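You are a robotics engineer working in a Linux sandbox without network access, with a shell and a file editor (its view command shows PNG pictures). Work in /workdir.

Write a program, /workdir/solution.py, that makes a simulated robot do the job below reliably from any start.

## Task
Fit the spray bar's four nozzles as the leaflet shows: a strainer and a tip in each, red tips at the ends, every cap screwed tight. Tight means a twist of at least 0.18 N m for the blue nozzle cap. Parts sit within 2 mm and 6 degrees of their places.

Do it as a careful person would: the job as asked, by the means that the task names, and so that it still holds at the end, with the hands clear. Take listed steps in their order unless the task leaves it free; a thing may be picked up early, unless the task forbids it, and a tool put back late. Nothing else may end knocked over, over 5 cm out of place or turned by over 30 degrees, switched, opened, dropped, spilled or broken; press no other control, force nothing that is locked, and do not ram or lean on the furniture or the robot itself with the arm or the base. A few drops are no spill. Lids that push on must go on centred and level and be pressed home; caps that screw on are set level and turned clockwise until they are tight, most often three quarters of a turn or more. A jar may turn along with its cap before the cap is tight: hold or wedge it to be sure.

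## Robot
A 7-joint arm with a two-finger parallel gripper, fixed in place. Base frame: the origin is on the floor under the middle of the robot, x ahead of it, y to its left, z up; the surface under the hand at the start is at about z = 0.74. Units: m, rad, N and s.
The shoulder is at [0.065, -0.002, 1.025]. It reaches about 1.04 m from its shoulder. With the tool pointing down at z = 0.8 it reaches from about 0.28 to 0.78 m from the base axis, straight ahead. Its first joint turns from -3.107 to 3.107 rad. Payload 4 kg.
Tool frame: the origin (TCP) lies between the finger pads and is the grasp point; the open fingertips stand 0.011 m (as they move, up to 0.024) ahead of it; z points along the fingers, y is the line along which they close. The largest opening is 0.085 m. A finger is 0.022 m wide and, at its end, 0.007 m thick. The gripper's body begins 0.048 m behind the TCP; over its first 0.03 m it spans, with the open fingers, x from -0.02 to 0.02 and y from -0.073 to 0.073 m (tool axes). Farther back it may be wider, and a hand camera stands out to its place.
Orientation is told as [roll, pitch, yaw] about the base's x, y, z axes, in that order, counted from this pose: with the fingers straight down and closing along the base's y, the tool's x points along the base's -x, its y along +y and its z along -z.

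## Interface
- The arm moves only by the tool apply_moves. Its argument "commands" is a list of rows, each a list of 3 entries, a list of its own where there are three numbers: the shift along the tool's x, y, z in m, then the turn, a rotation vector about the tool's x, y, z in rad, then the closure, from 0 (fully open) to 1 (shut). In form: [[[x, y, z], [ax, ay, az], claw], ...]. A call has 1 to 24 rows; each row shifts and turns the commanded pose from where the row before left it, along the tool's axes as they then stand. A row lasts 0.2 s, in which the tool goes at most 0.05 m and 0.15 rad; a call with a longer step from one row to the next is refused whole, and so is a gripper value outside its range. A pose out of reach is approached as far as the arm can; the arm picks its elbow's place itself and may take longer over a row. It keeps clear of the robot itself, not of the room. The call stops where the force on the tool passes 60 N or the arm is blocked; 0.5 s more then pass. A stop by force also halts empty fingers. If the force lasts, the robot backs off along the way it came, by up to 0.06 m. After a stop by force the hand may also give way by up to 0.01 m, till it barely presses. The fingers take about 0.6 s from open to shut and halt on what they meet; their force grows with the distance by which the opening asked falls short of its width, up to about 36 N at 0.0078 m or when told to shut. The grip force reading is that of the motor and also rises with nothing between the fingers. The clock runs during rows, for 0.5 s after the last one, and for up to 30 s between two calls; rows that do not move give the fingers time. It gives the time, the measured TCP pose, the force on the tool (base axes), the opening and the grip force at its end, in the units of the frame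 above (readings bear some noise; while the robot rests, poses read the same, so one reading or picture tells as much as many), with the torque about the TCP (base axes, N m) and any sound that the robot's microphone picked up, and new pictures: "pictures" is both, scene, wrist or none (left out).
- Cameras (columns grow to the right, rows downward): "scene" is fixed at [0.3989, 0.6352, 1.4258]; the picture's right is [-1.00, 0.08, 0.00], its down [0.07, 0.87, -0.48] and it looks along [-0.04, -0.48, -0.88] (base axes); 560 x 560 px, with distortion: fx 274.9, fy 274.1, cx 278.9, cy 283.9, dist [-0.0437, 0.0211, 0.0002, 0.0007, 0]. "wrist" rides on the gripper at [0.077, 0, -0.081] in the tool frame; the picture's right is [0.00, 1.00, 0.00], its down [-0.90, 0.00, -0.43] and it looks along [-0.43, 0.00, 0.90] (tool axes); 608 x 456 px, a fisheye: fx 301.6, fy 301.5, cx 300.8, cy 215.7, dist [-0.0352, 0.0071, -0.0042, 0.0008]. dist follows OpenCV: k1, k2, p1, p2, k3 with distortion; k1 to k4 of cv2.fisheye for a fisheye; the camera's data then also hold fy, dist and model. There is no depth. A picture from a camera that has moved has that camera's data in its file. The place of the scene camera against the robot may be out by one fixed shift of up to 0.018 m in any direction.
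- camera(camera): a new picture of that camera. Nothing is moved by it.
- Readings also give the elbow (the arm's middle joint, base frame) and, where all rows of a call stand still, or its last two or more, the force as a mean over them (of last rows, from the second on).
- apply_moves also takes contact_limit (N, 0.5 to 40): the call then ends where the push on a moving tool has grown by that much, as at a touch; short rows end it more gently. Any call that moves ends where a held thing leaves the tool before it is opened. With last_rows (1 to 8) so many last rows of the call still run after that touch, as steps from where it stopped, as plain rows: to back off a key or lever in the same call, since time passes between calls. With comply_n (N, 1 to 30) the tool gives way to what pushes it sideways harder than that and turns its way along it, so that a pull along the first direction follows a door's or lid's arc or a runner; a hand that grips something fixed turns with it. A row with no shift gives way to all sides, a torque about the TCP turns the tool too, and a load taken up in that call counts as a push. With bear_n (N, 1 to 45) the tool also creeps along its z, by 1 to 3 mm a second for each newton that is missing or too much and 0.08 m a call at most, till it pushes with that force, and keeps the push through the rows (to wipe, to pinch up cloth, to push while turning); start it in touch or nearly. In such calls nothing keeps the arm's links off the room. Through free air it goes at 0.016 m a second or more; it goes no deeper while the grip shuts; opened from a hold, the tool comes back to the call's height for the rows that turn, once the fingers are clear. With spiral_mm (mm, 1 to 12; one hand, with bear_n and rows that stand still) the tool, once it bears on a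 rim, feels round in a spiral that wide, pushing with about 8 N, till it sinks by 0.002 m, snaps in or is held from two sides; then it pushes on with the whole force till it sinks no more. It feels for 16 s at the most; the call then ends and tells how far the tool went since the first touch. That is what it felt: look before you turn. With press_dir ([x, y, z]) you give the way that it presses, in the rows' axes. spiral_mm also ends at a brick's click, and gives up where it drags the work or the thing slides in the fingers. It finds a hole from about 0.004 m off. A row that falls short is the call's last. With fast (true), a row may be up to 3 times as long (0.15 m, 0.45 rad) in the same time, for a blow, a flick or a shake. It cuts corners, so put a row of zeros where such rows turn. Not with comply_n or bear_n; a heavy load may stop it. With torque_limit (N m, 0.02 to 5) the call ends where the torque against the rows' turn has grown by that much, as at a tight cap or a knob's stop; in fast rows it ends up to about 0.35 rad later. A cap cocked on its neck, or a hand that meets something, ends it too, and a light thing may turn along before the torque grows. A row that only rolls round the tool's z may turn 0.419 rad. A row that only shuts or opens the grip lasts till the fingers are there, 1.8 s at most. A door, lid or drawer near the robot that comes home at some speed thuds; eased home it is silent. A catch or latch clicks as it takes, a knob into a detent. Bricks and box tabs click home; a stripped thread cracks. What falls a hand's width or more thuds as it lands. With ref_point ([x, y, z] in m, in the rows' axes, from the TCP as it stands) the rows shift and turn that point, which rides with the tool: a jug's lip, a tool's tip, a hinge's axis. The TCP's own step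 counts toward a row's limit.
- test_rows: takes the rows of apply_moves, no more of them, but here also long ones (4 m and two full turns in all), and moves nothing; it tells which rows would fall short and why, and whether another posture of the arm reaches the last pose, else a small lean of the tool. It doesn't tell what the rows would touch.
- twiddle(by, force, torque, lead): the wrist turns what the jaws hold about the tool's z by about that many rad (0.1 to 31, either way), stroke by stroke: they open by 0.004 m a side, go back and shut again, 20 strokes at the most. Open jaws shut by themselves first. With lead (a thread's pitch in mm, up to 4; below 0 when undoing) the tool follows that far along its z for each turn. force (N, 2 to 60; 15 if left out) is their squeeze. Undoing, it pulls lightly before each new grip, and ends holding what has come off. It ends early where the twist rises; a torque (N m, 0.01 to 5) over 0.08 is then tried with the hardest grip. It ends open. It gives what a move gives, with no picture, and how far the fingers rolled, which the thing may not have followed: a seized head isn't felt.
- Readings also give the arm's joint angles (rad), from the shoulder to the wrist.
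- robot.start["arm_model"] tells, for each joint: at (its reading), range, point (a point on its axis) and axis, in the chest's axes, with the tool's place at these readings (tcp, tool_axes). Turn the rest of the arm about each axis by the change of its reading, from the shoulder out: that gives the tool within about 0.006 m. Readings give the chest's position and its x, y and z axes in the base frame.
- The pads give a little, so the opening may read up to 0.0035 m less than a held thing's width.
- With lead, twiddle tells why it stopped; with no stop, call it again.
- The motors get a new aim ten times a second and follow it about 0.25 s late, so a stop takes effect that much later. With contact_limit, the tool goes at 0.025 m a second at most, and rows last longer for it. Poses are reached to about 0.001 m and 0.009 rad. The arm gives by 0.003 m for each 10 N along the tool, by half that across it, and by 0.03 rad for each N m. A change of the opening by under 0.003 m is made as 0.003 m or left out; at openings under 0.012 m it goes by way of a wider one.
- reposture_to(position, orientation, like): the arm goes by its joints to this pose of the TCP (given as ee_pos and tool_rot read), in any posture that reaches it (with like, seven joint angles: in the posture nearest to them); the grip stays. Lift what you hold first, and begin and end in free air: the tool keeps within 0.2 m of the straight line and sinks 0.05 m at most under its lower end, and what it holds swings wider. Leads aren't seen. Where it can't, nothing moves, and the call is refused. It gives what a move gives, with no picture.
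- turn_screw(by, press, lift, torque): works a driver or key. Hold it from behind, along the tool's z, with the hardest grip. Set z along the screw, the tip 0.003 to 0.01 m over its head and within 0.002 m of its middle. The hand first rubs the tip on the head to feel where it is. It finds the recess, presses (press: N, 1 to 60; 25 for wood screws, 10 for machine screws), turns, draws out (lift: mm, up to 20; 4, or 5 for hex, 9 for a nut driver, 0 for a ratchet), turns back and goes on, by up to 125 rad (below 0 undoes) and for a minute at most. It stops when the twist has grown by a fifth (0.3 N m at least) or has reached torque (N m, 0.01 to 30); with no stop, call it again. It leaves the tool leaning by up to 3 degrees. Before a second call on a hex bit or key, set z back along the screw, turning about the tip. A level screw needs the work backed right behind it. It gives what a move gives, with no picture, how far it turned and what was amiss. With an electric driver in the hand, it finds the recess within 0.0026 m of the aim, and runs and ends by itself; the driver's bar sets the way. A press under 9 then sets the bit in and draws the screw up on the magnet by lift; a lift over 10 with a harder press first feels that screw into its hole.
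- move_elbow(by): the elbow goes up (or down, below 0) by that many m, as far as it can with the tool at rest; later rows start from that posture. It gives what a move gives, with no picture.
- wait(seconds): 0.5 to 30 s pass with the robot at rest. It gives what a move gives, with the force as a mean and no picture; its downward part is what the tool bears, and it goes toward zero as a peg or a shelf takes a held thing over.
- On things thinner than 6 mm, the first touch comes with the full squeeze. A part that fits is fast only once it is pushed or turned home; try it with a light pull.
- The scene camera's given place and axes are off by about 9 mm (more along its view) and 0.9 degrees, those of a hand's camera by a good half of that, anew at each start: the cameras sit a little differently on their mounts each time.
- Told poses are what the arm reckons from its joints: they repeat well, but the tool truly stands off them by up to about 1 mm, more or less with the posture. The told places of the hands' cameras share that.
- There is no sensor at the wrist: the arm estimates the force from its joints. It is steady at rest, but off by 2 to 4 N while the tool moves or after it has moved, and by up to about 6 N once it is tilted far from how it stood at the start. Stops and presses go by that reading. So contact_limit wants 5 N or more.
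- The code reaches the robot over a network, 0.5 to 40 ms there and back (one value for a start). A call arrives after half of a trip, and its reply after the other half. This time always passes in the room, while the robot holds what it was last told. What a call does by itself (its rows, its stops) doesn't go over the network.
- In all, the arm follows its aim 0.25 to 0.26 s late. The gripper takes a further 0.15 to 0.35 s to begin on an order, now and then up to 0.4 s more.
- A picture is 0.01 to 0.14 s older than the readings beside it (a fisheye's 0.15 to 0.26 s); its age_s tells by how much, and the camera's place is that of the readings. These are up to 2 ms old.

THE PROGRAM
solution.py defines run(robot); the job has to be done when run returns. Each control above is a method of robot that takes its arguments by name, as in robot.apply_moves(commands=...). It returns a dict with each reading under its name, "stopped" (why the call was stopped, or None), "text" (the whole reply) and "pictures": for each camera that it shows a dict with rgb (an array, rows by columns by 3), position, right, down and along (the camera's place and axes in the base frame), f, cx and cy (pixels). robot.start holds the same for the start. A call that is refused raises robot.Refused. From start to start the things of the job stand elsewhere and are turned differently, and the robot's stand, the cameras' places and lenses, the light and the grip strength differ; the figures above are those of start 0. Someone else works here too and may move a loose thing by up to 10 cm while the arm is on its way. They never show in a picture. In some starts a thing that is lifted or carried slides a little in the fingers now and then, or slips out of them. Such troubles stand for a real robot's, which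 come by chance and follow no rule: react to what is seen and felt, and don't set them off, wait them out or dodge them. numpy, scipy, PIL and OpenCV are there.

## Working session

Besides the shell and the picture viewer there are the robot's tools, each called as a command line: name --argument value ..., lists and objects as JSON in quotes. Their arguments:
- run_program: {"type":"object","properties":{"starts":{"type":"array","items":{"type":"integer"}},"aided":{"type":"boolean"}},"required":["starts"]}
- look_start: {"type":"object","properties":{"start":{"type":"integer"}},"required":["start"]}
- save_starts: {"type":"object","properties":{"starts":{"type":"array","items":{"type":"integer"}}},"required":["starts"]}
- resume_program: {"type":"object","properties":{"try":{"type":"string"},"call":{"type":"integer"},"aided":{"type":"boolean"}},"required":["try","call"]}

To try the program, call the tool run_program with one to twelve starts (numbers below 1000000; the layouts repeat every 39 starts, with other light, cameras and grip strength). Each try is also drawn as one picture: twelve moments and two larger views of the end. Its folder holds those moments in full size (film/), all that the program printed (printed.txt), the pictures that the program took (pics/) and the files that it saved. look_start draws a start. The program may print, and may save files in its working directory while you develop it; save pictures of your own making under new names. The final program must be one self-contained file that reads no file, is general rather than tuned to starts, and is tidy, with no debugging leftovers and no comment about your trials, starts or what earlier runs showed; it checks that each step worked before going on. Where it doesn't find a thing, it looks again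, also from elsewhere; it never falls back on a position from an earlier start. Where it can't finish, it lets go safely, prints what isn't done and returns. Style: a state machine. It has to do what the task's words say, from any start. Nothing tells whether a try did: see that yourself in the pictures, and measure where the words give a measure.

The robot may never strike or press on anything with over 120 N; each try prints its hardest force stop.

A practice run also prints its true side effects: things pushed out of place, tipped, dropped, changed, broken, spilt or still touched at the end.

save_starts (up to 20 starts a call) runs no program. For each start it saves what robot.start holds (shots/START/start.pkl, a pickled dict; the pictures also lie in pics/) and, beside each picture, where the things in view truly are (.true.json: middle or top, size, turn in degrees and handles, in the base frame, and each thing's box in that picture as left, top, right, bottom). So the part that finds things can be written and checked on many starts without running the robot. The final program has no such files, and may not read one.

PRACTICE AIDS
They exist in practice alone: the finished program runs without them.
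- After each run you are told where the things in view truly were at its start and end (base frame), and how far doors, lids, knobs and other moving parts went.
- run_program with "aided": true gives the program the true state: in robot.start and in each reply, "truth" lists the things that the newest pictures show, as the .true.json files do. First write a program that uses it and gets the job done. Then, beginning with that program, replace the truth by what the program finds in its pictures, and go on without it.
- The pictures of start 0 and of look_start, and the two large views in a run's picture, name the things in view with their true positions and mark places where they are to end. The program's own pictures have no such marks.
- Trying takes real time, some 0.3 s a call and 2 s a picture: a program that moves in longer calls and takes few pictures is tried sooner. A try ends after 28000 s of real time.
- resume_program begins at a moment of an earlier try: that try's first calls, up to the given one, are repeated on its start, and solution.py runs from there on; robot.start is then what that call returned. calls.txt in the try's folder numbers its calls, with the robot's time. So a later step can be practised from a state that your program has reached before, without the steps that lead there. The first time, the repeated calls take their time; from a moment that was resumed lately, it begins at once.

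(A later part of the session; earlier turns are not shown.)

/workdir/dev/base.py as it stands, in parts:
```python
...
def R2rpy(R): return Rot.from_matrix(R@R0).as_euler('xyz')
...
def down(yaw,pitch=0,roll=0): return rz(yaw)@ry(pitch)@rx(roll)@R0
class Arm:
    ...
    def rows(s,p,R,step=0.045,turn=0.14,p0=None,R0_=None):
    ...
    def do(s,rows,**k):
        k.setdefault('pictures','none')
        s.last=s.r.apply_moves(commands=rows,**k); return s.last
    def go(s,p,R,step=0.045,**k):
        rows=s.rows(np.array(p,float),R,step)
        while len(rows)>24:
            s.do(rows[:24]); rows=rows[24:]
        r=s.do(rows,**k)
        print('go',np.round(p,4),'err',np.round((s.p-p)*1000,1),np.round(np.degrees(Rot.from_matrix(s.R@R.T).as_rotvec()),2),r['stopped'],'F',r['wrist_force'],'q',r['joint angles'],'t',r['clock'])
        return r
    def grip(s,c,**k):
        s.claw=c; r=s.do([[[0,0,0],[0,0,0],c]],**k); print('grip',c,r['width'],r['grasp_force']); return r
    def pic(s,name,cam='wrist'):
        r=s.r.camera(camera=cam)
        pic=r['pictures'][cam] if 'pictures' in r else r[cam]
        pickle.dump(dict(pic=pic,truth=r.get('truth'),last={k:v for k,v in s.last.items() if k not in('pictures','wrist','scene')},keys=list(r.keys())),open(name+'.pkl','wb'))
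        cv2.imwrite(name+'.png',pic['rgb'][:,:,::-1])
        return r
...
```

View /workdir/dev/v/a.png

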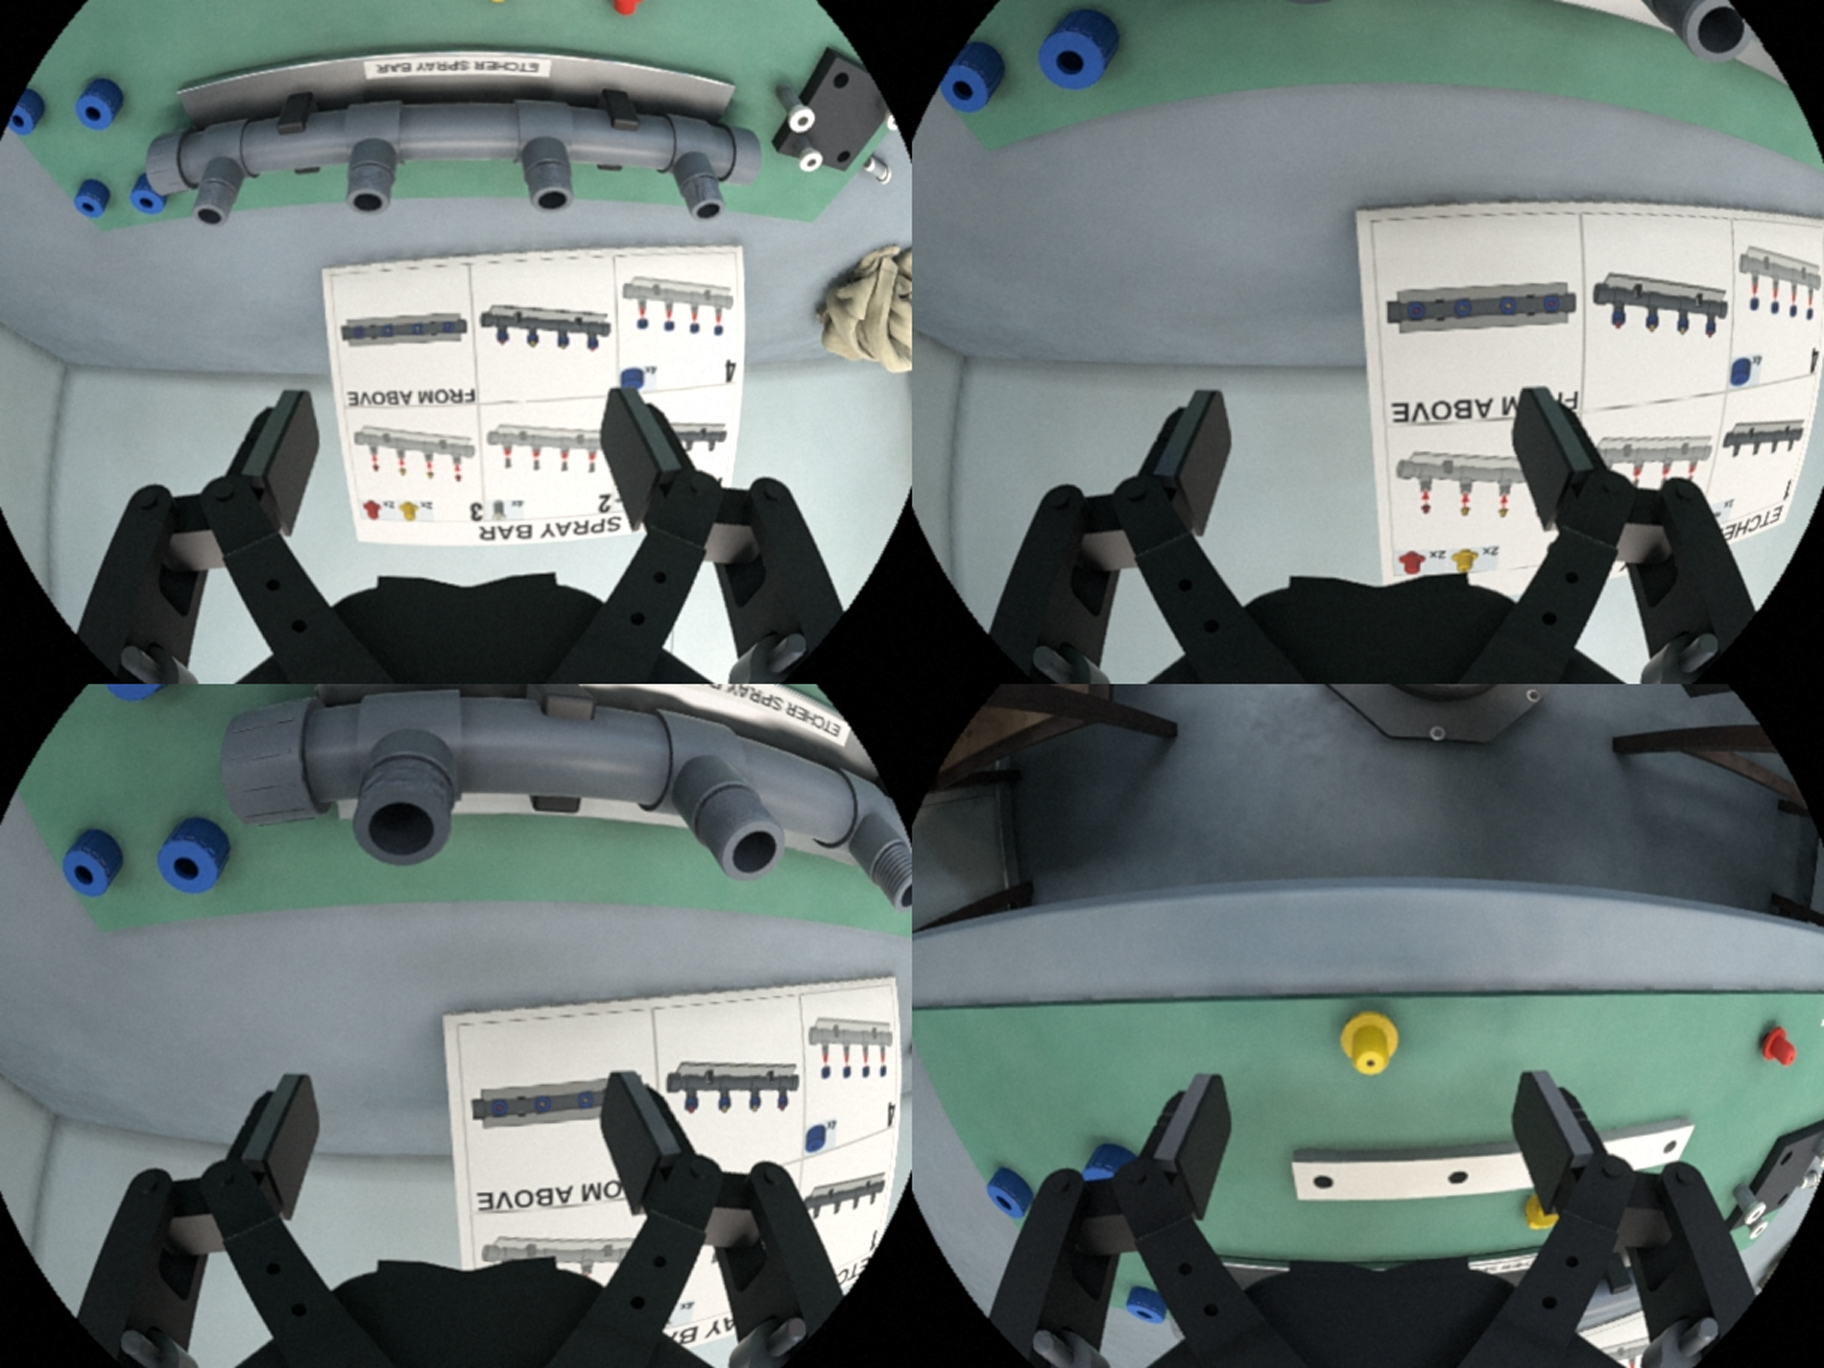

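```bash
cd /workdir; python3 -c "
import pickle,numpy as np
np.set_printoptions(precision=3,suppress=True,linewidth=200)
for s in range(39):
    d=pickle.load(open(f'shots/{s}/start.pkl','rb'))
    w=d['pictures']['wrist']; sc=d['pictures']['scene']
    R=np.diag([-1,1,-1.])
    print(s,d['joint angles'],w['f'],w['cx'],w['cy'],w['dist'][:2],R@(w['position']-d['ee_pos']),R@w['along'],'|',sc['position'],sc['f'])
"
```

```text
0 [1.204, 0.358, -0.017, 1.436, 0.007, 1.347, 1.92] 301.6 300.8 215.7 [-0.035  0.007] [ 0.077  0.001 -0.081] [-0.43  -0.002  0.903] | [0.399 0.635 1.426] 274.9
1 [0.548, 0.468, -0.162, 1.213, 0.073, 1.468, 2.438] 301.6 300.8 215.7 [-0.035  0.007] [ 0.076 -0.    -0.082] [-0.43  -0.001  0.903] | [ 0.054 -0.62   1.447] 221.9
2 [-0.775, 0.642, -1.574, 1.45, 0.649, 1.67, 2.417] 301.6 300.8 215.7 [-0.035  0.007] [ 0.078  0.    -0.081] [-0.431 -0.002  0.902] | [0.23  0.636 1.427] 216.4
3 [0.939, 0.236, -0.01, 1.642, 0.002, 1.262, 2.194] 301.6 300.8 215.7 [-0.035  0.007] [ 0.077 -0.001 -0.081] [-0.432  0.001  0.902] | [0.393 0.633 1.428] 246.1
4 [0.339, 0.412, 0.82, 1.545, -0.307, 1.319, -2.625] 301.6 300.8 215.7 [-0.035  0.007] [ 0.077  0.001 -0.082] [-0.43  -0.001  0.903] | [ 0.401 -0.624  1.277] 266.4
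5 [2.225, -0.742, 1.51, 1.688, 0.74, 1.525, 2.363] 301.6 300.8 215.7 [-0.035  0.007] [ 0.078 -0.001 -0.081] [-0.43   0.     0.903] | [0.062 0.487 1.427] 255.3
6 [-0.534, 0.429, -1.14, 1.538, 0.391, 1.426, 2.517] 301.6 300.8 215.7 [-0.035  0.007] [ 0.077  0.001 -0.081] [-0.431  0.003  0.902] | [0.236 0.492 1.268] 198.2
7 [1.597, 0.346, 0.089, 1.384, -0.031, 1.41, 1.632] 301.6 300.8 215.7 [-0.035  0.007] [ 0.077  0.    -0.081] [-0.428  0.001  0.904] | [0.391 0.491 1.425] 232.8
8 [0.675, 0.215, -0.103, 1.6, 0.021, 1.325, 2.36] 301.6 300.8 215.7 [-0.035  0.007] [ 0.076  0.    -0.081] [-0.429  0.002  0.903] | [0.232 0.639 1.427] 216.0
9 [0.059, 0.274, -0.564, 1.466, 0.147, 1.443, 2.517] 301.6 300.8 215.7 [-0.035  0.007] [ 0.077  0.001 -0.081] [-0.431  0.001  0.902] | [0.239 0.643 1.43 ] 198.2
10 [0.887, 0.269, 0.003, 1.511, 0.0, 1.361, 2.258] 301.6 300.8 215.7 [-0.035  0.007] [ 0.077 -0.001 -0.082] [-0.432  0.     0.902] | [ 0.234 -0.473  1.287] 270.2
11 [0.955, 0.274, -0.038, 1.459, 0.01, 1.407, 2.147] 301.6 300.8 215.7 [-0.035  0.007] [ 0.078  0.    -0.082] [-0.43  -0.     0.903] | [ 0.402 -0.47   1.286] 225.6
12 [0.408, 0.45, -0.162, 1.288, 0.072, 1.408, 2.576] 301.6 300.8 215.7 [-0.035  0.007] [ 0.076 -0.001 -0.081] [-0.43   0.001  0.903] | [ 0.411 -0.626  1.278] 242.9
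13 [0.382, 0.525, 0.789, 1.41, -0.374, 1.361, -2.724] 301.6 300.8 215.7 [-0.035  0.007] [ 0.078  0.    -0.082] [-0.43   0.003  0.903] | [0.232 0.637 1.268] 199.5
14 [2.065, -0.805, 1.395, 1.63, 0.792, 1.656, 2.482] 301.6 300.8 215.7 [-0.035  0.007] [ 0.078  0.001 -0.081] [-0.431 -0.003  0.902] | [0.062 0.482 1.431] 234.3
15 [0.552, 0.243, -0.169, 1.4, 0.04, 1.503, 2.423] 301.6 300.8 215.7 [-0.035  0.007] [ 0.077  0.001 -0.081] [-0.431  0.001  0.902] | [ 0.237 -0.624  1.29 ] 222.2
16 [0.223, 0.264, 0.668, 1.627, -0.168, 1.309, -2.669] 301.6 300.8 215.7 [-0.035  0.007] [ 0.076  0.    -0.081] [-0.43  -0.001  0.903] | [0.064 0.488 1.428] 290.5
17 [2.145, -0.768, 1.45, 1.593, 0.764, 1.637, 2.463] 301.6 300.8 215.7 [-0.035  0.007] [ 0.078  0.001 -0.081] [-0.433 -0.001  0.901] | [0.069 0.636 1.272] 245.6
18 [1.117, 0.41, -0.023, 1.452, 0.009, 1.281, 2.004] 301.6 300.8 215.7 [-0.035  0.007] [ 0.076  0.    -0.082] [-0.43  -0.002  0.903] | [ 0.221 -0.624  1.436] 259.6
19 [-0.567, 0.365, -1.059, 1.407, 0.318, 1.55, 2.674] 301.6 300.8 215.7 [-0.035  0.007] [ 0.078  0.    -0.081] [-0.431  0.001  0.902] | [0.23  0.486 1.427] 253.4
20 [-0.49, 0.41, -1.168, 1.388, 0.375, 1.585, 2.501] 301.6 300.8 215.7 [-0.035  0.007] [ 0.078  0.001 -0.081] [-0.43   0.001  0.903] | [0.228 0.489 1.425] 210.5
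21 [0.689, 0.286, -0.108, 1.499, 0.031, 1.356, 2.342] 301.6 300.8 215.7 [-0.035  0.007] [ 0.077  0.001 -0.081] [-0.431 -0.001  0.902] | [ 0.406 -0.62   1.289] 272.4
22 [1.253, 0.309, -0.014, 1.431, 0.005, 1.398, 1.874] 301.6 300.8 215.7 [-0.035  0.007] [ 0.077 -0.001 -0.081] [-0.431  0.003  0.902] | [0.398 0.496 1.422] 278.7
23 [-0.387, 0.62, -0.955, 1.377, 0.503, 1.398, 2.58] 301.6 300.8 215.7 [-0.035  0.007] [ 0.076 -0.001 -0.081] [-0.43   0.002  0.903] | [0.066 0.491 1.428] 293.2
24 [-0.433, 0.426, -1.185, 1.426, 0.393, 1.548, 2.416] 301.6 300.8 215.7 [-0.035  0.007] [ 0.077 -0.001 -0.081] [-0.431  0.001  0.902] | [0.068 0.498 1.428] 268.4
25 [1.232, 0.3, -0.01, 1.367, 0.003, 1.477, 1.897] 301.6 300.8 215.7 [-0.035  0.007] [ 0.076 -0.001 -0.082] [-0.43  -0.001  0.903] | [0.398 0.497 1.422] 234.4
26 [1.264, 0.33, -0.094, 1.452, 0.031, 1.361, 1.784] 301.6 300.8 215.7 [-0.035  0.007] [ 0.076  0.    -0.081] [-0.431  0.001  0.902] | [0.397 0.638 1.425] 241.2
27 [1.265, 0.356, -0.066, 1.567, 0.024, 1.22, 1.805] 301.6 300.8 215.7 [-0.035  0.007] [ 0.077 -0.001 -0.081] [-0.429  0.001  0.903] | [0.22  0.636 1.425] 217.3
28 [1.251, 0.34, -0.01, 1.562, 0.002, 1.237, 1.88] 301.6 300.8 215.7 [-0.035  0.007] [ 0.077 -0.001 -0.082] [-0.432  0.002  0.902] | [ 0.402 -0.628  1.431] 265.8
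29 [1.304, 0.339, -0.089, 1.473, 0.031, 1.33, 1.749] 301.6 300.8 215.7 [-0.035  0.007] [ 0.076  0.001 -0.081] [-0.43   0.001  0.903] | [0.396 0.498 1.422] 250.2
30 [0.483, 0.478, -0.244, 1.335, 0.113, 1.342, 2.416] 301.6 300.8 215.7 [-0.035  0.007] [ 0.077  0.001 -0.081] [-0.429 -0.     0.903] | [0.23  0.634 1.268] 261.5
31 [-0.625, 0.473, -1.049, 1.396, 0.41, 1.503, 2.745] 301.6 300.8 215.7 [-0.035  0.007] [ 0.077 -0.001 -0.081] [-0.43   0.001  0.903] | [0.22  0.631 1.429] 233.0
32 [1.164, 0.335, -0.024, 1.581, 0.009, 1.223, 1.951] 301.6 300.8 215.7 [-0.035  0.007] [ 0.076  0.    -0.081] [-0.431  0.002  0.902] | [ 0.221 -0.476  1.274] 238.6
33 [-0.449, 0.578, -0.937, 1.461, 0.466, 1.339, 2.621] 301.6 300.8 215.7 [-0.035  0.007] [ 0.078  0.001 -0.081] [-0.429  0.003  0.903] | [0.069 0.488 1.271] 269.8
34 [0.763, 0.25, -0.042, 1.426, 0.01, 1.468, 2.337] 301.6 300.8 215.7 [-0.035  0.007] [ 0.077  0.001 -0.081] [-0.429  0.001  0.903] | [0.227 0.638 1.425] 261.4
35 [0.878, 0.291, -0.024, 1.592, 0.007, 1.258, 2.238] 301.6 300.8 215.7 [-0.035  0.007] [ 0.076  0.    -0.081] [-0.43  -0.     0.903] | [ 0.398 -0.626  1.274] 244.4
36 [1.649, 0.253, 0.0, 1.382, 0.0, 1.504, 1.492] 301.6 300.8 215.7 [-0.035  0.007] [ 0.078 -0.    -0.081] [-0.431  0.     0.902] | [0.394 0.637 1.426] 269.7
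37 [2.105, -0.764, 1.412, 1.597, 0.756, 1.66, 2.473] 301.6 300.8 215.7 [-0.035  0.007] [ 0.078  0.001 -0.081] [-0.432  0.     0.902] | [0.226 0.633 1.428] 246.2
38 [1.014, 0.531, 1.752, 1.6, -0.522, 1.635, -2.414] 301.6 300.8 215.7 [-0.035  0.007] [ 0.077 -0.001 -0.081] [-0.43   0.001  0.903] | [0.4   0.629 1.271] 201.0
```

```bash
cd /workdir; cat >> dev/base.py <<'E'
class Kin:
    def __init__(s,start):
        m=start['arm_model']; s.q0=np.array(m['at']); s.lim=np.array(m['range'])
        C=np.array(start['chest axes']).T; c=np.array(start['chest position'])
        s.pts=np.array(m['point'])@C.T+c; ax=np.array(m['axis'])@C.T; s.ax=ax/np.linalg.norm(ax,axis=1)[:,None]
        s.tcp=C@np.array(m['tcp'])+c; s.R=C@np.array(m['tool_axes']).T
    def fk(s,q):
        R=np.eye(3); t=np.zeros(3); P=[];A=[]
        for i in range(7):
            P.append(R@s.pts[i]+t); A.append(R@s.ax[i])
            Ri=Rot.from_rotvec(s.ax[i]*(q[i]-s.q0[i])).as_matrix()
            t=t+R@(s.pts[i]-Ri@s.pts[i]); R=R@Ri
        return R@s.tcp+t,R@s.R,np.array(P),np.array(A)
    def ik(s,p,R,q,rest=None):
        q=np.array(q,float)
        for it in range(100):
            pp,RR,P,A=s.fk(q)
            e=np.r_[p-pp,0.3*Rot.from_matrix(R@RR.T).as_rotvec()]
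            J=np.vstack([np.cross(A,pp-P).T,0.3*A.T])
            Ji=J.T@np.linalg.inv(J@J.T+1e-4*np.eye(6))
            dq=Ji@e
            if it<60:
                z=np.zeros(7); z[2]=-0.3*q[2]
                dq+=z-Ji@(J@z)
            elif np.linalg.norm(e)<1e-4: break
            q=np.clip(q+dq/max(1,np.abs(dq).max()/0.3),s.lim[:,0],s.lim[:,1])
        return q,np.linalg.norm(e)
def wrap(a): return (a+np.pi)%(2*np.pi)-np.pi
def home(a,K,p,R):
    q1=np.arctan2(p[1],p[0]); yaw=np.arctan2(-R[1,0],-R[0,0])
    q,e=K.ik(np.array(p),R,[q1,0.4,0,1.4,0,1.3,wrap(np.pi-q1+yaw)])
    a.last=a.r.reposture_to(position=list(map(float,p)),orientation=R2rpy(R).tolist(),like=q.tolist())
    print('home',q.round(2),e,a.last['joint angles'],a.last['ee_pos'],a.last['tool_rot'],a.last['clock'],a.last['stopped'])
E
cat dev/base.py > solution.py; cat >> solution.py <<'E'
def run(robot):
    a=Arm(robot); K=Kin(robot.start)
    bar=np.array([0.498,0.389,0.786]); y=np.radians(-45); u=np.array([np.cos(y),np.sin(y),0]); v=np.array([-np.sin(y),np.cos(y),0])
    yaw=y+np.pi/2-np.pi
    home(a,K,bar-0.15*v+[0,0,0.27],down(yaw))
    r=a.pic('over')
    a.go(bar-0.1*v+[0,0,0.12],down(yaw))
    for k,du in enumerate([-0.135,-0.045]):
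        a.go(bar+du*u+[0,0,0.06],down(yaw)); a.pic('noz%d'%k)
    a.go(bar+[0,0,0.12],down(yaw))
    for n,(pu,pv) in dict(tipl=(-83,-84),tip=(-150,-180),strl=(-369,-5),str=(-213,-45),cap=(304,-72),tipy=(69,-192)).items():
        p=bar+pu*u/1000+pv*v/1000
        ya={'tipl':yaw+np.pi/2,'str':yaw+np.pi/2+0.5,'strl':yaw+1}.get(n,yaw)
        a.go([p[0],p[1],0.9],down(ya))
        a.go([p[0],p[1],0.785],down(ya)); a.pic(n+'0')
        if n in('tip','tipy','strl','cap'):
            a.go([p[0],p[1],0.765],down(ya)); a.pic(n+'1')
            a.go([p[0],p[1],0.77],down(ya,-0.55)); a.pic(n+'2')
        a.go([p[0],p[1],0.9],down(ya))
    a.go(bar-0.1*v+[0,0,0.15],down(yaw))
    home(a,K,bar+0.02*v+[0,0,0.20],down(y+np.pi/2-0.5,-0.6))
    for k,(du,dz) in enumerate([(-0.15,0.2),(0.0,0.2),(-0.15,0.12),(0.0,0.12)]):
        a.go(bar+(0.15 if dz>.15 else .1)*v+du*u+[0,0,dz],down(y+np.pi/2-0.5,-0.6)); a.pic('leaf%d'%k)
E
```

```text
(no output)
```

run_program --starts '[5]' --aided true

```text
start 5: the program ran to its end; ended at 72 s after 58 calls; force stops 0; side effects: none; picture: runs/005_start5/film.png
truly, at the start (base frame, m): grey spray bar middle [0.498, 0.389, 0.786], turned -45.0 degrees; nozzle strainer middle [0.23, 0.547, 0.761], turned -45.0 degrees; red spray tip middle [0.264, 0.368, 0.757], turned 178.0 degrees; nozzle strainer middle [0.233, 0.646, 0.748], turned -163.0 degrees; yellow spray tip middle [0.424, 0.344, 0.754], turned -177.0 degrees; nozzle strainer middle [0.315, 0.508, 0.761], turned -54.0 degrees; yellow spray tip middle [0.411, 0.204, 0.757], turned -170.0 degrees; nozzle strainer middle [0.315, 0.555, 0.761], turned -45.0 degrees; red spray tip middle [0.379, 0.388, 0.754], turned 153.0 degrees; blue nozzle cap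 middle [0.625, 0.191, 0.755], turned 130.0 degrees; blue nozzle cap middle [0.662, 0.122, 0.755], turned -45.0 degrees; blue nozzle cap middle [0.702, 0.254, 0.755], turned -38.0 degrees; blue nozzle cap middle [0.742, 0.2, 0.755], turned -92.0 degrees; spray bar kit board middle [0.458, 0.351, 0.749], turned -45.0 degrees
truly, at the end (base frame, m): grey spray bar middle [0.498, 0.389, 0.786], turned -45.0 degrees; nozzle strainer middle [0.23, 0.547, 0.761], turned -45.0 degrees; red spray tip middle [0.264, 0.368, 0.757], turned 178.0 degrees; nozzle strainer middle [0.233, 0.646, 0.748], turned -163.0 degrees; yellow spray tip middle [0.424, 0.344, 0.754], turned -177.0 degrees; nozzle strainer middle [0.315, 0.508, 0.761], turned -54.0 degrees; yellow spray tip middle [0.411, 0.204, 0.757], turned -170.0 degrees; nozzle strainer middle [0.315, 0.555, 0.761], turned -45.0 degrees; red spray tip middle [0.379, 0.388, 0.754], turned 153.0 degrees; blue nozzle cap middle [0.625, 0.191, 0.755], turned 130.0 degrees; blue nozzle cap middle [0.662, 0.122, 0.755], turned -45.0 degrees; blue nozzle cap middle [0.702, 0.254, 0.755], turned -38.0 degrees; blue nozzle cap middle [0.742, 0.2, 0.755], turned -92.0 degrees; spray bar leaflet middle [0.622, 0.643, 0.873], turned -38.0 degrees; spray bar kit board middle [0.458, 0.351, 0.749], turned -45.0 degrees
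.03 -0.03] None F [-0.5, 0.5, -0.8] q [0.873, 0.785, -0.456, 1.25, 0.344, 1.187, 1.515] t 42.5
go [0.662  0.1231 0.9   ] err [-0.  -0.1 -0.5] [-0.08  0.49  0.01] None F [1.0, 1.3, 0.5] q [0.227, 0.852, 0.065, 1.019, -0.052, 1.281, 0.616] t 46.0
go [0.662  0.1231 0.785 ] err [ 0.2  0.2 -1. ] [ 0.04 -0.2  -0.1 ] None F [-1.4, 0.8, 0.1] q [0.223, 0.972, 0.052, 1.164, -0.051, 1.004, 0.616] t 47.2
go [0.662  0.1231 0.765 ] err [0.1 0.2 1.7] [ 0.08 -0.08  0.01] None F [0.8, 0.0, 1.7] q [0.223, 0.998, 0.049, 1.169, -0.051, 0.974, 0.618] t 48.1
go [0.662  0.1231 0.77  ] err [ 0.1 -0.2 -1.8] [ 3.48 -3.48  0.01] None F [0.5, -0.1, 0.4] q [0.311, 1.508, 0.18, 0.077, 0.049, 1.965, 0.534] t 50.0
go [0.662  0.1231 0.9   ] err [-0.5  0.5  0.3] [ 0.04 -0.2   0.01] None F [0.4, 1.5, -1.0] q [0.225, 0.84, 0.056, 1.04, -0.044, 1.258, 0.611] t 51.8
go [0.411  0.2044 0.9   ] err [0.4 0.1 1.3] [-0.2  -0.04  0.01] None F [-0.1, 1.2, -0.3] q [0.555, 0.403, 0.038, 1.862, -0.014, 0.878, 0.274] t 53.7
go [0.411  0.2044 0.785 ] err [ 0.2  0.1 -1.2] [-0.28  0.12 -0.1 ] None F [0.3, 0.2, 1.3] q [0.543, 0.63, 0.023, 1.979, -0.019, 0.536, 0.278] t 54.9
go [0.411  0.2044 0.765 ] err [-0.9 -0.1  0.4] [ 0.49  0.08 -0.1 ] None F [-0.3, 0.1, 2.2] q [0.525, 0.67, 0.009, 1.998, -0.028, 0.471, 0.29] t 55.7
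go [0.411  0.2044 0.77  ] err [ 0.3 -0.2 -0.1] [-0.07 -0.07  0.24] None F [0.7, -1.4, -1.1] q [0.663, 0.972, 0.117, 1.412, 0.019, 1.299, 0.208] t 57.1
go [0.411  0.2044 0.9   ] err [0.1 0.7 0.2] [-0.08  0.08  0.01] None F [-0.4, 0.0, 0.3] q [0.572, 0.405, 0.061, 1.864, -0.031, 0.876, 0.291] t 58.4
go [0.4273 0.3183 0.936 ] err [0.4 0.4 0. ] [-0.36  0.04  0.01] None F [0.2, 0.9, 0.3] q [0.738, 0.518, 0.038, 1.531, -0.017, 1.098, 0.087] t 59.5
home [0.89 0.45 0.   1.66 0.6  0.61 2.11] 1.870605830985433e-08 [0.853, 0.454, -0.054, 1.658, 0.641, 0.614, 2.082] [0.5118, 0.4028, 0.9862] [0.0, -0.601, 0.288] 65.9 None
go [0.498  0.6011 0.986 ] err [ 1.2  0.2 -1. ] [-0.2   0.    0.02] None F [1.9, 0.2, 1.1] q [1.08, 0.829, -0.077, 0.963, 0.59, 1.004, 2.072] t 67.4
go [0.6041 0.4951 0.986 ] err [-1.  -0.5 -0.3] [ 0.03  0.07 -0.11] None F [1.2, 0.5, 1.0] q [0.805, 0.745, -0.131, 1.134, 0.567, 0.827, 2.25] t 68.8
go [0.4626 0.5658 0.906 ] err [-0.   0.5  0.6] [ 0.09  0.03 -0.19] None F [-0.2, 0.6, 0.1] q [1.155, 0.785, 0.023, 1.319, 0.663, 0.735, 1.847] t 70.3
go [0.5687 0.4597 0.906 ] err [0.5 0.3 0.2] [ 0.11 -0.03  0.33] None F [0.0, 1.4, -0.3] q [0.857, 0.717, -0.026, 1.466, 0.686, 0.541, 2.037] t 72.4
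```

```bash
cd /workdir; cat > dev/tile.py <<'E'
import cv2,numpy as np,sys
# tile.py out cols scale crop(x0,y0,x1,y1|-) files...
out,cols,sc,crop=sys.argv[1],int(sys.argv[2]),float(sys.argv[3]),sys.argv[4]
ims=[]
for f in sys.argv[5:]:
    im=cv2.imread(f)
    if crop!='-':
        x0,y0,x1,y1=map(int,crop.split(',')); im=im[y0:y1,x0:x1]
    im=cv2.resize(im,None,fx=sc,fy=sc,interpolation=cv2.INTER_CUBIC if sc>1 else cv2.INTER_AREA)
    cv2.putText(im,f.split('/')[-1][:-4],(3,14),0,0.45,(0,0,255),1); ims.append(im)
while len(ims)%cols: ims.append(ims[0]*0)
cv2.imwrite(out,np.vstack([np.hstack(ims[i:i+cols]) for i in range(0,len(ims),cols)]))
E
R=runs/005_start5; python3 dev/tile.py dev/v/a.png 4 2.2 200,150,400,350 $R/{noz0,tipl0,tip0,tip1,tip2,tipy2,strl0,strl1,strl2,str0,cap1,cap2}.png;  python3 dev/tile.py dev/v/b.png 2 1.2 - $R/{over,noz1,leaf1,leaf3}.png
```

```text
(no output)
```

View /workdir/dev/v/a.png

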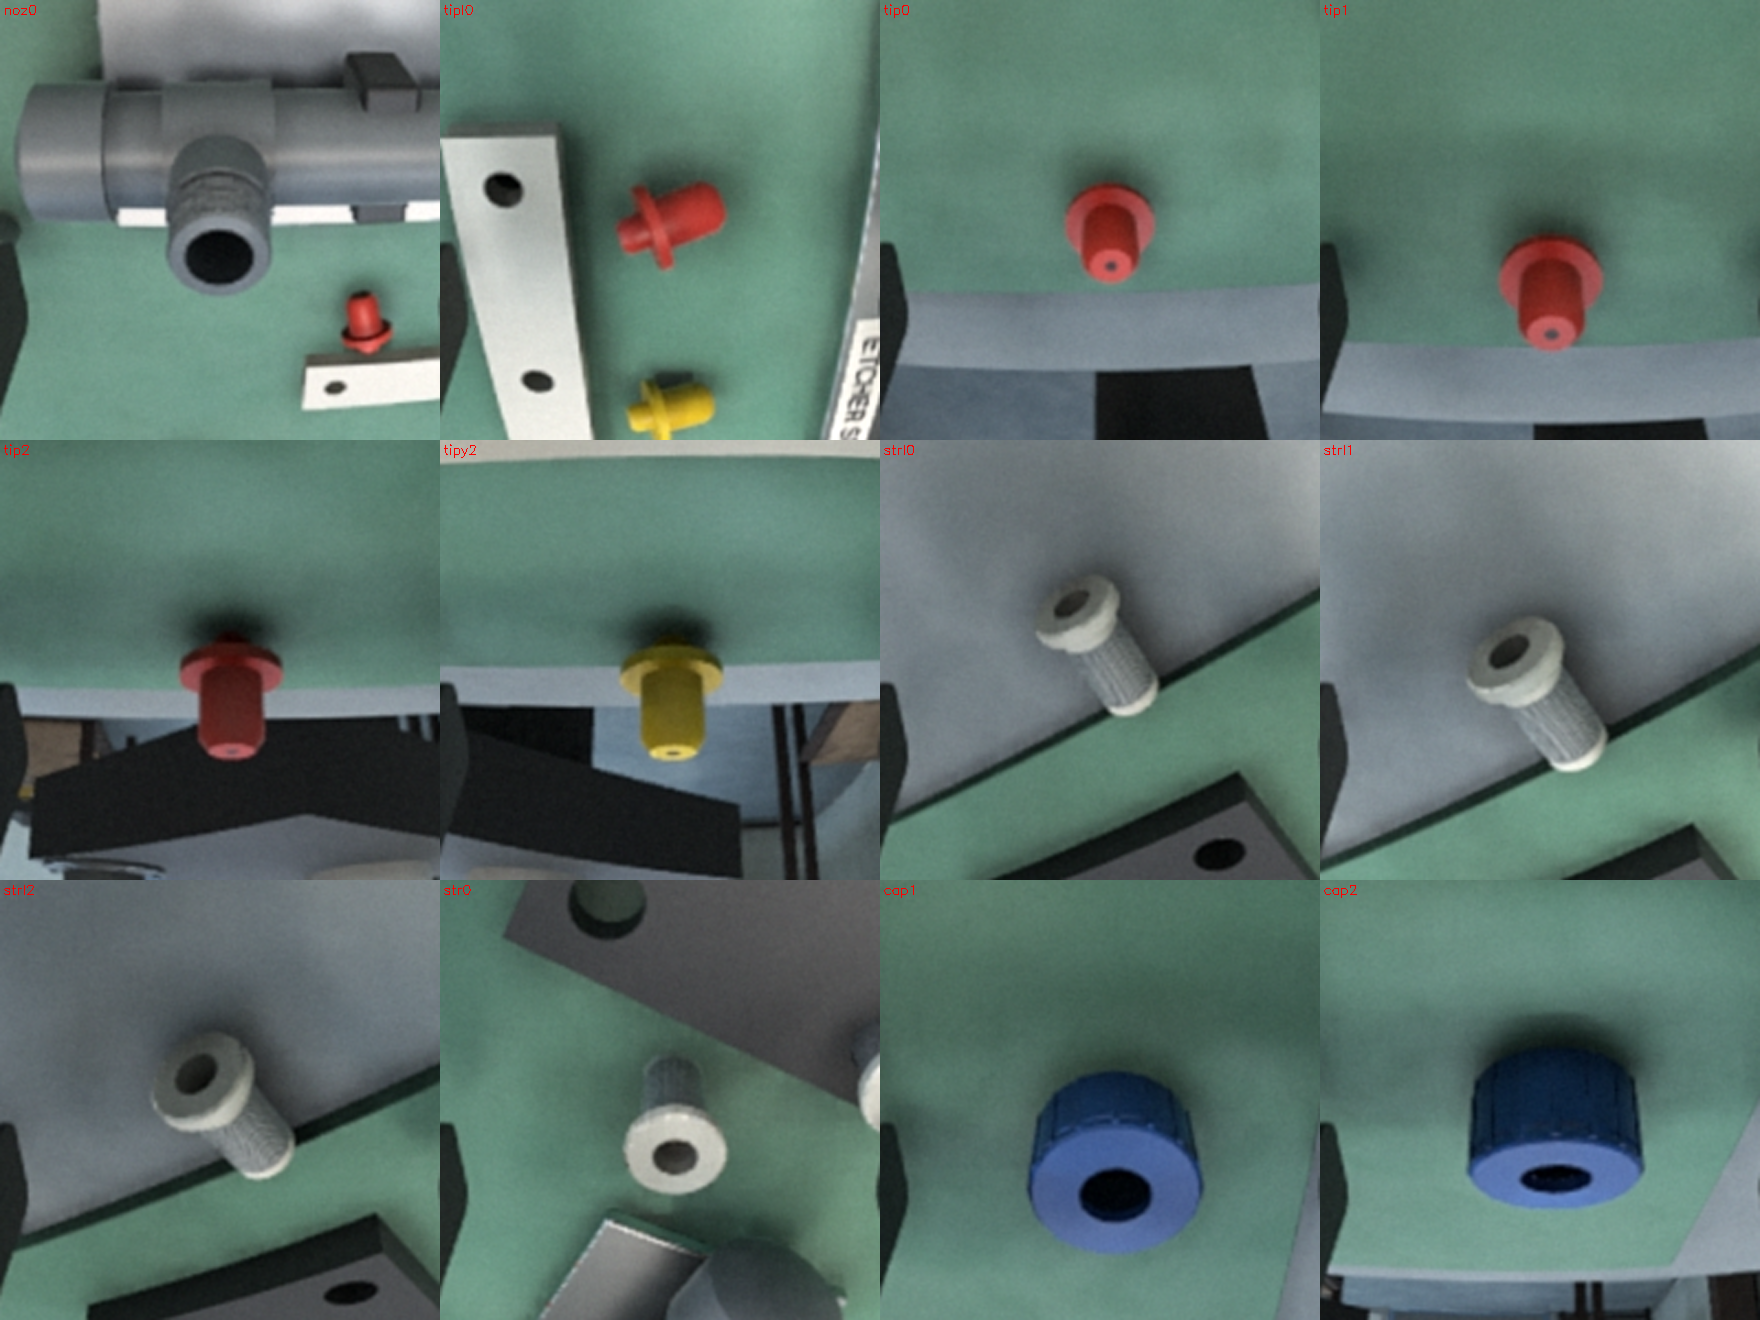

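View /workdir/dev/v/b.png

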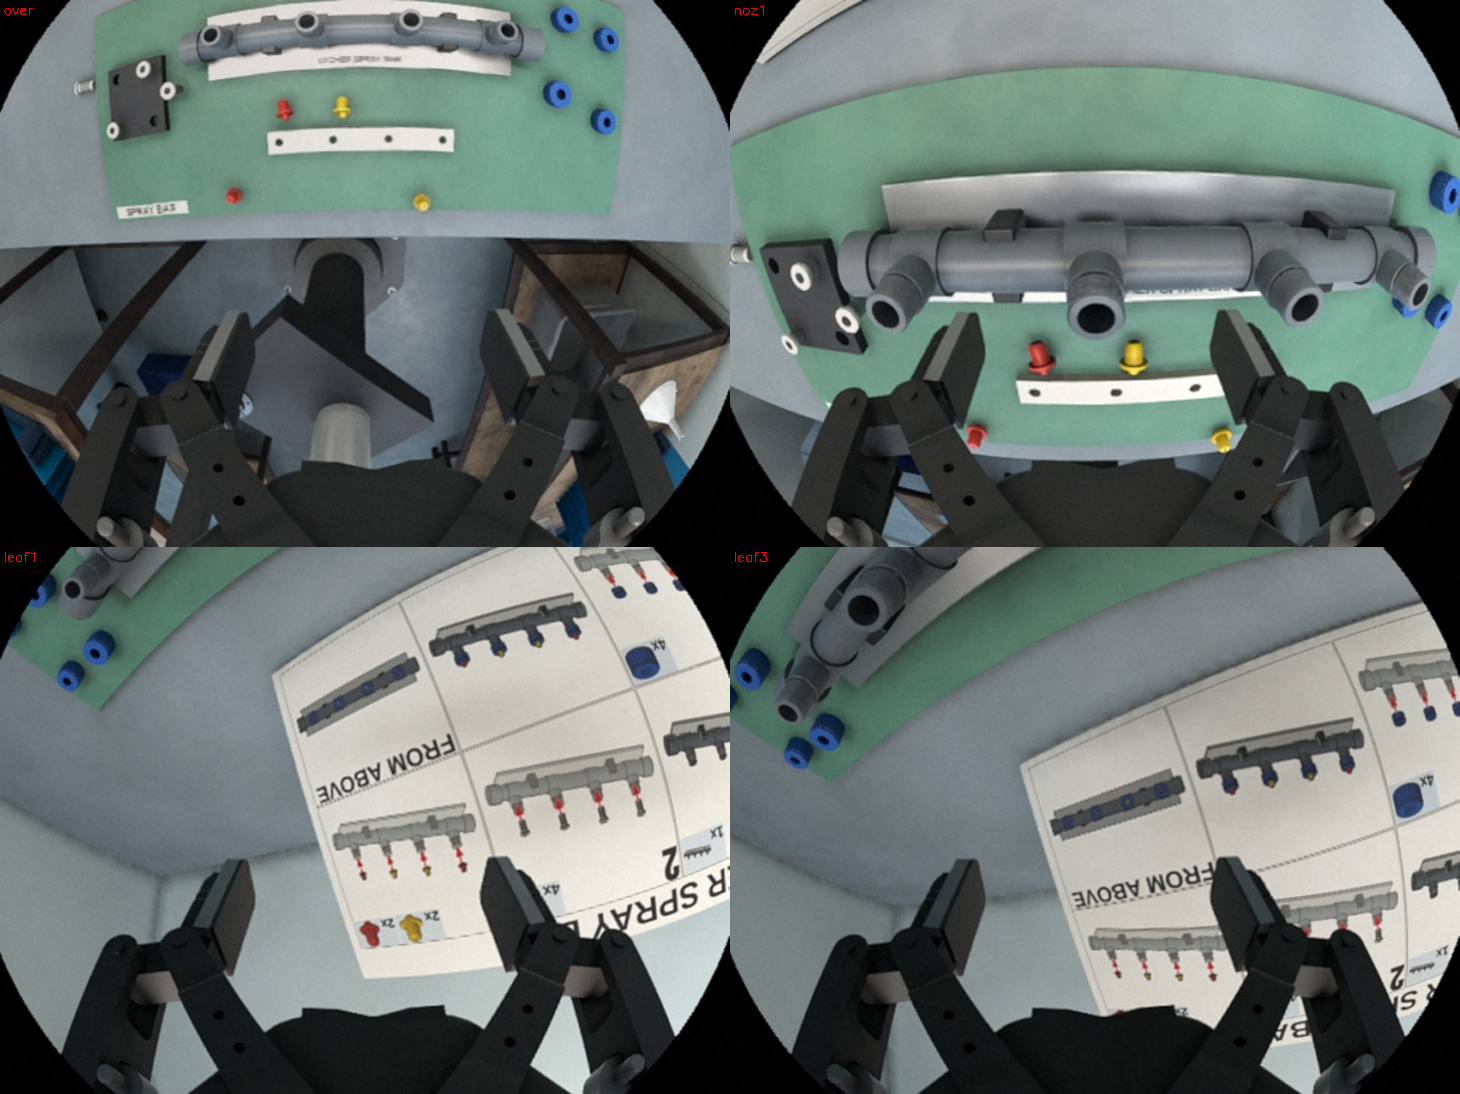

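```bash
cd /workdir; cat dev/base.py > solution.py; cat >> solution.py <<'E'
Z=[0,0,0]
def run(robot):
    np.set_printoptions(precision=2,suppress=True,linewidth=200)
    a=Arm(robot); K=Kin(robot.start)
    bar=np.array([0.498,0.389,0.786]); y=np.radians(-45); u=np.array([np.cos(y),np.sin(y),0]); v=np.array([-np.sin(y),np.cos(y),0])
    yaw=y+np.pi/2-np.pi
    home(a,K,bar-0.05*v+[0,0,0.2],down(yaw))
    def st(tag,p,R): print(tag,(a.p-p)*1000,np.degrees(Rot.from_matrix(a.R@R.T).as_rotvec()),a.last['wrist_force'],a.last['clock'])
    for du in(-0.045,0.045,0.135):
        p=bar+du*u+[0,0,0.09]; R=down(yaw)
        a.go(p,R)
        for i in range(2):
            a.last=robot.wait(seconds=0.5); st('wait',p,R)
        for i in range(2):
            a.do([[Z,Z,0]]); st('zero',p,R)
        for i in range(4):
            a.do(a.rows(p,R)); st('corr',p,R)
        for ax in range(3):
            for i in range(4):
                d=np.zeros(3); d[ax]=0.0003
                a.do([[(a.R.T@d).tolist(),Z,0]]); st('step%d'%ax,p,R)
    for c in (0.1,0.3,0.5,0.6,0.7,0.8,0.9,1,0.5,0):
        a.grip(c)
    k=0
    for du,dv,dz,dy,pit in [(0,0,.1,0,0),(0,0,.1,-.8,0),(0,0,.1,-1.6,0),(0,0,.1,-2.4,0),(0,0,.1,.8,0),(0,0,.1,1.6,0),(0,0,.1,2.4,0),(0,0,.18,1.6,0),(0,0,.18,0,0),(0,0,.18,-1.6,0),(-.045,0,.06,-1.6,0),(-.045,0,.06,0,0),(-.045,0,.06,1.6,0),(0,0,.1,1.6,0.4),(0,0,.1,0,0.4),(0,0,.1,0,-0.3),(.135,0,.06,0,0),(-.135,0,.06,0,0)]:
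        a.go(bar+du*u+dv*v+[0,0,dz],down(yaw+dy,pit)) if k not in(4,) else (a.go(bar+[0,0,dz],down(yaw-.8)),a.go(bar+[0,0,dz],down(yaw+dy)))
        a.last=robot.wait(seconds=0.5)
        a.pic('cal%02d'%k); k+=1
    a.go(bar+[0,0,0.15],down(yaw))
    for c in (0.5,0.75,1):
        a.grip(c); a.last=robot.wait(seconds=0.5); a.pic('fing%d'%(c*100))
E
```

```text
(no output)
```

run_program --starts '[5]' --aided true

```text
start 5: the program ran to its end; ended at 133 s after 139 calls; force stops 0; side effects: none; picture: runs/006_start5/film.png
truly, at the start (base frame, m): grey spray bar middle [0.498, 0.389, 0.786], turned -45.0 degrees; nozzle strainer middle [0.23, 0.547, 0.761], turned -45.0 degrees; red spray tip middle [0.264, 0.368, 0.757], turned 178.0 degrees; nozzle strainer middle [0.233, 0.646, 0.748], turned -163.0 degrees; yellow spray tip middle [0.424, 0.344, 0.754], turned -177.0 degrees; nozzle strainer middle [0.315, 0.508, 0.761], turned -54.0 degrees; yellow spray tip middle [0.411, 0.204, 0.757], turned -170.0 degrees; nozzle strainer middle [0.315, 0.555, 0.761], turned -45.0 degrees; red spray tip middle [0.379, 0.388, 0.754], turned 153.0 degrees; blue nozzle cap middle [0.625, 0.191, 0.755], turned 130.0 degrees; blue nozzle cap middle [0.662, 0.122, 0.755], turned -45.0 degrees; blue nozzle cap middle [0.702, 0.254, 0.755], turned -38.0 degrees; blue nozzle cap middle [0.742, 0.2, 0.755], turned -92.0 degrees; spray bar kit board middle [0.458, 0.351, 0.749], turned -45.0 degrees
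truly, at the end (base frame, m): grey spray bar middle [0.498, 0.389, 0.786], turned -45.0 degrees; nozzle strainer middle [0.23, 0.547, 0.761], turned -45.0 degrees; red spray tip middle [0.264, 0.368, 0.757], turned 178.0 degrees; nozzle strainer middle [0.233, 0.646, 0.748], turned -163.0 degrees; yellow spray tip middle [0.424, 0.344, 0.754], turned -177.0 degrees; nozzle strainer middle [0.315, 0.508, 0.761], turned -54.0 degrees; yellow spray tip middle [0.411, 0.204, 0.757], turned -170.0 degrees; nozzle strainer middle [0.315, 0.555, 0.761], turned -45.0 degrees; red spray tip middle [0.379, 0.388, 0.754], turned 153.0 degrees; blue nozzle cap middle [0.625, 0.191, 0.755], turned 130.0 degrees; blue nozzle cap middle [0.662, 0.122, 0.755], turned -45.0 degrees; blue nozzle cap middle [0.702, 0.254, 0.755], turned -38.0 degrees; blue nozzle cap middle [0.742, 0.2, 0.755], turned -92.0 degrees; spray bar kit board middle [0.458, 0.351, 0.749], turned -45.0 degrees; spray bar leaflet middle [0.622, 0.643, 0.873], turned -38.0 degrees
5  0.39 0.89] err [ 0.6 -0.1  0.5] [-0.01 -0.29 -0.23] None F [0.1, 0.4, -0.6] q [1.004, 0.827, 0.571, 1.216, -0.433, 1.213, -2.054] t 75.7
go [0.5  0.39 0.89] err [-0.2  0.   0.3] [-0.11  0.29 -0.17] None F [-0.4, 0.2, -0.2] q [0.808, 0.791, 0.169, 1.194, -0.133, 1.175, -0.653] t 79.6
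go [0.5  0.39 0.89] err [-0.2  0.3  0.7] [ 0.12 -0.11 -0.05] None F [-0.7, 0.6, 1.2] q [0.621, 0.798, -0.208, 1.194, 0.161, 1.162, 0.752] t 82.7
go [0.5  0.39 0.89] err [-0.8 -0.4  0.5] [0.16 0.   0.13] None F [1.4, 0.1, 0.3] q [0.527, 0.826, -0.405, 1.192, 0.316, 1.183, 1.456] t 85.4
go [0.5  0.39 0.89] err [-0.2  0.3 -0.8] [-0.12  0.11  0.3 ] None F [-0.3, 0.8, 1.0] q [0.449, 0.871, -0.593, 1.178, 0.471, 1.227, 2.161] t 88.2
go [0.5  0.39 0.97] err [ 0.6 -0.4 -0.1] [ 0.    0.   -0.05] None F [1.2, 1.2, 1.1] q [0.529, 0.764, -0.433, 1.044, 0.298, 1.389, 1.478] t 90.9
go [0.5  0.39 0.97] err [ 0.   0.6 -0.1] [-0.16  0.16 -0.22] None F [0.7, 1.7, 0.2] q [0.689, 0.73, -0.075, 1.047, 0.052, 1.37, 0.026] t 94.8
go [0.5  0.39 0.97] err [-0.3  0.8  0.2] [ 0.48 -0.1  -0.12] None F [0.1, 0.1, 0.5] q [0.871, 0.724, 0.314, 1.075, -0.215, 1.365, -1.407] t 98.8
go [0.47 0.42 0.85] err [-0.3 -0.6  0.1] [-0.41 -0.15 -0.06] None F [0.4, -0.2, 1.7] q [0.951, 0.838, 0.29, 1.257, -0.236, 1.082, -1.457] t 100.9
go [0.47 0.42 0.85] err [0.1 0.4 0.4] [0.28 0.12 0.13] None F [-0.7, 0.6, 1.0] q [0.737, 0.836, -0.12, 1.246, 0.096, 1.063, -0.079] t 104.9
go [0.47 0.42 0.85] err [ 0.9  0.9 -0.8] [-0.2  -0.21  0.13] None F [0.4, 0.7, 0.5] q [0.56, 0.895, -0.503, 1.232, 0.438, 1.119, 1.295] t 108.8
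go [0.5  0.39 0.89] err [-0.8 -0.5  0.6] [0.31 0.1  0.06] None F [0.4, 0.4, 0.7] q [0.216, 0.979, -0.724, 1.105, 0.19, 1.257, 1.632] t 111.0
go [0.5  0.39 0.89] err [ 0.2 -0.4 -0.3] [-0.05  0.27  0.08] None F [0.1, 1.9, 0.2] q [0.675, 0.578, -0.045, 1.709, -0.017, 0.459, 0.093] t 114.9
go [0.5  0.39 0.89] err [-0.9  0.1  0.6] [ 0.24 -0.01  0.08] None F [-0.6, 0.0, 0.3] q [0.735, 1.052, 0.009, 0.682, 0.005, 1.705, 0.058] t 117.8
go [0.59 0.29 0.85] err [ 0.4 -0.2  0.7] [-0.24 -0.08 -0.1 ] None F [0.4, 0.7, 0.0] q [0.496, 0.885, -0.014, 1.131, 0.016, 1.126, 0.272] t 120.1
go [0.4  0.48 0.85] err [ 0.5 -0.2 -0.3] [-0.12 -0.04 -0.33] None F [0.5, 0.1, -0.3] q [0.962, 0.85, 0.017, 1.21, -0.012, 1.086, -0.166] t 123.1
go [0.5  0.39 0.94] err [ 0.   0.9 -0.1] [0.16 0.32 0.07] None F [-0.4, 1.3, 0.9] q [0.724, 0.745, 0.005, 1.11, -0.009, 1.288, 0.068] t 125.4
grip 0.5 0.0428 0.1
grip 0.75 0.0207 0.0
grip 1 0.0 18.6
```

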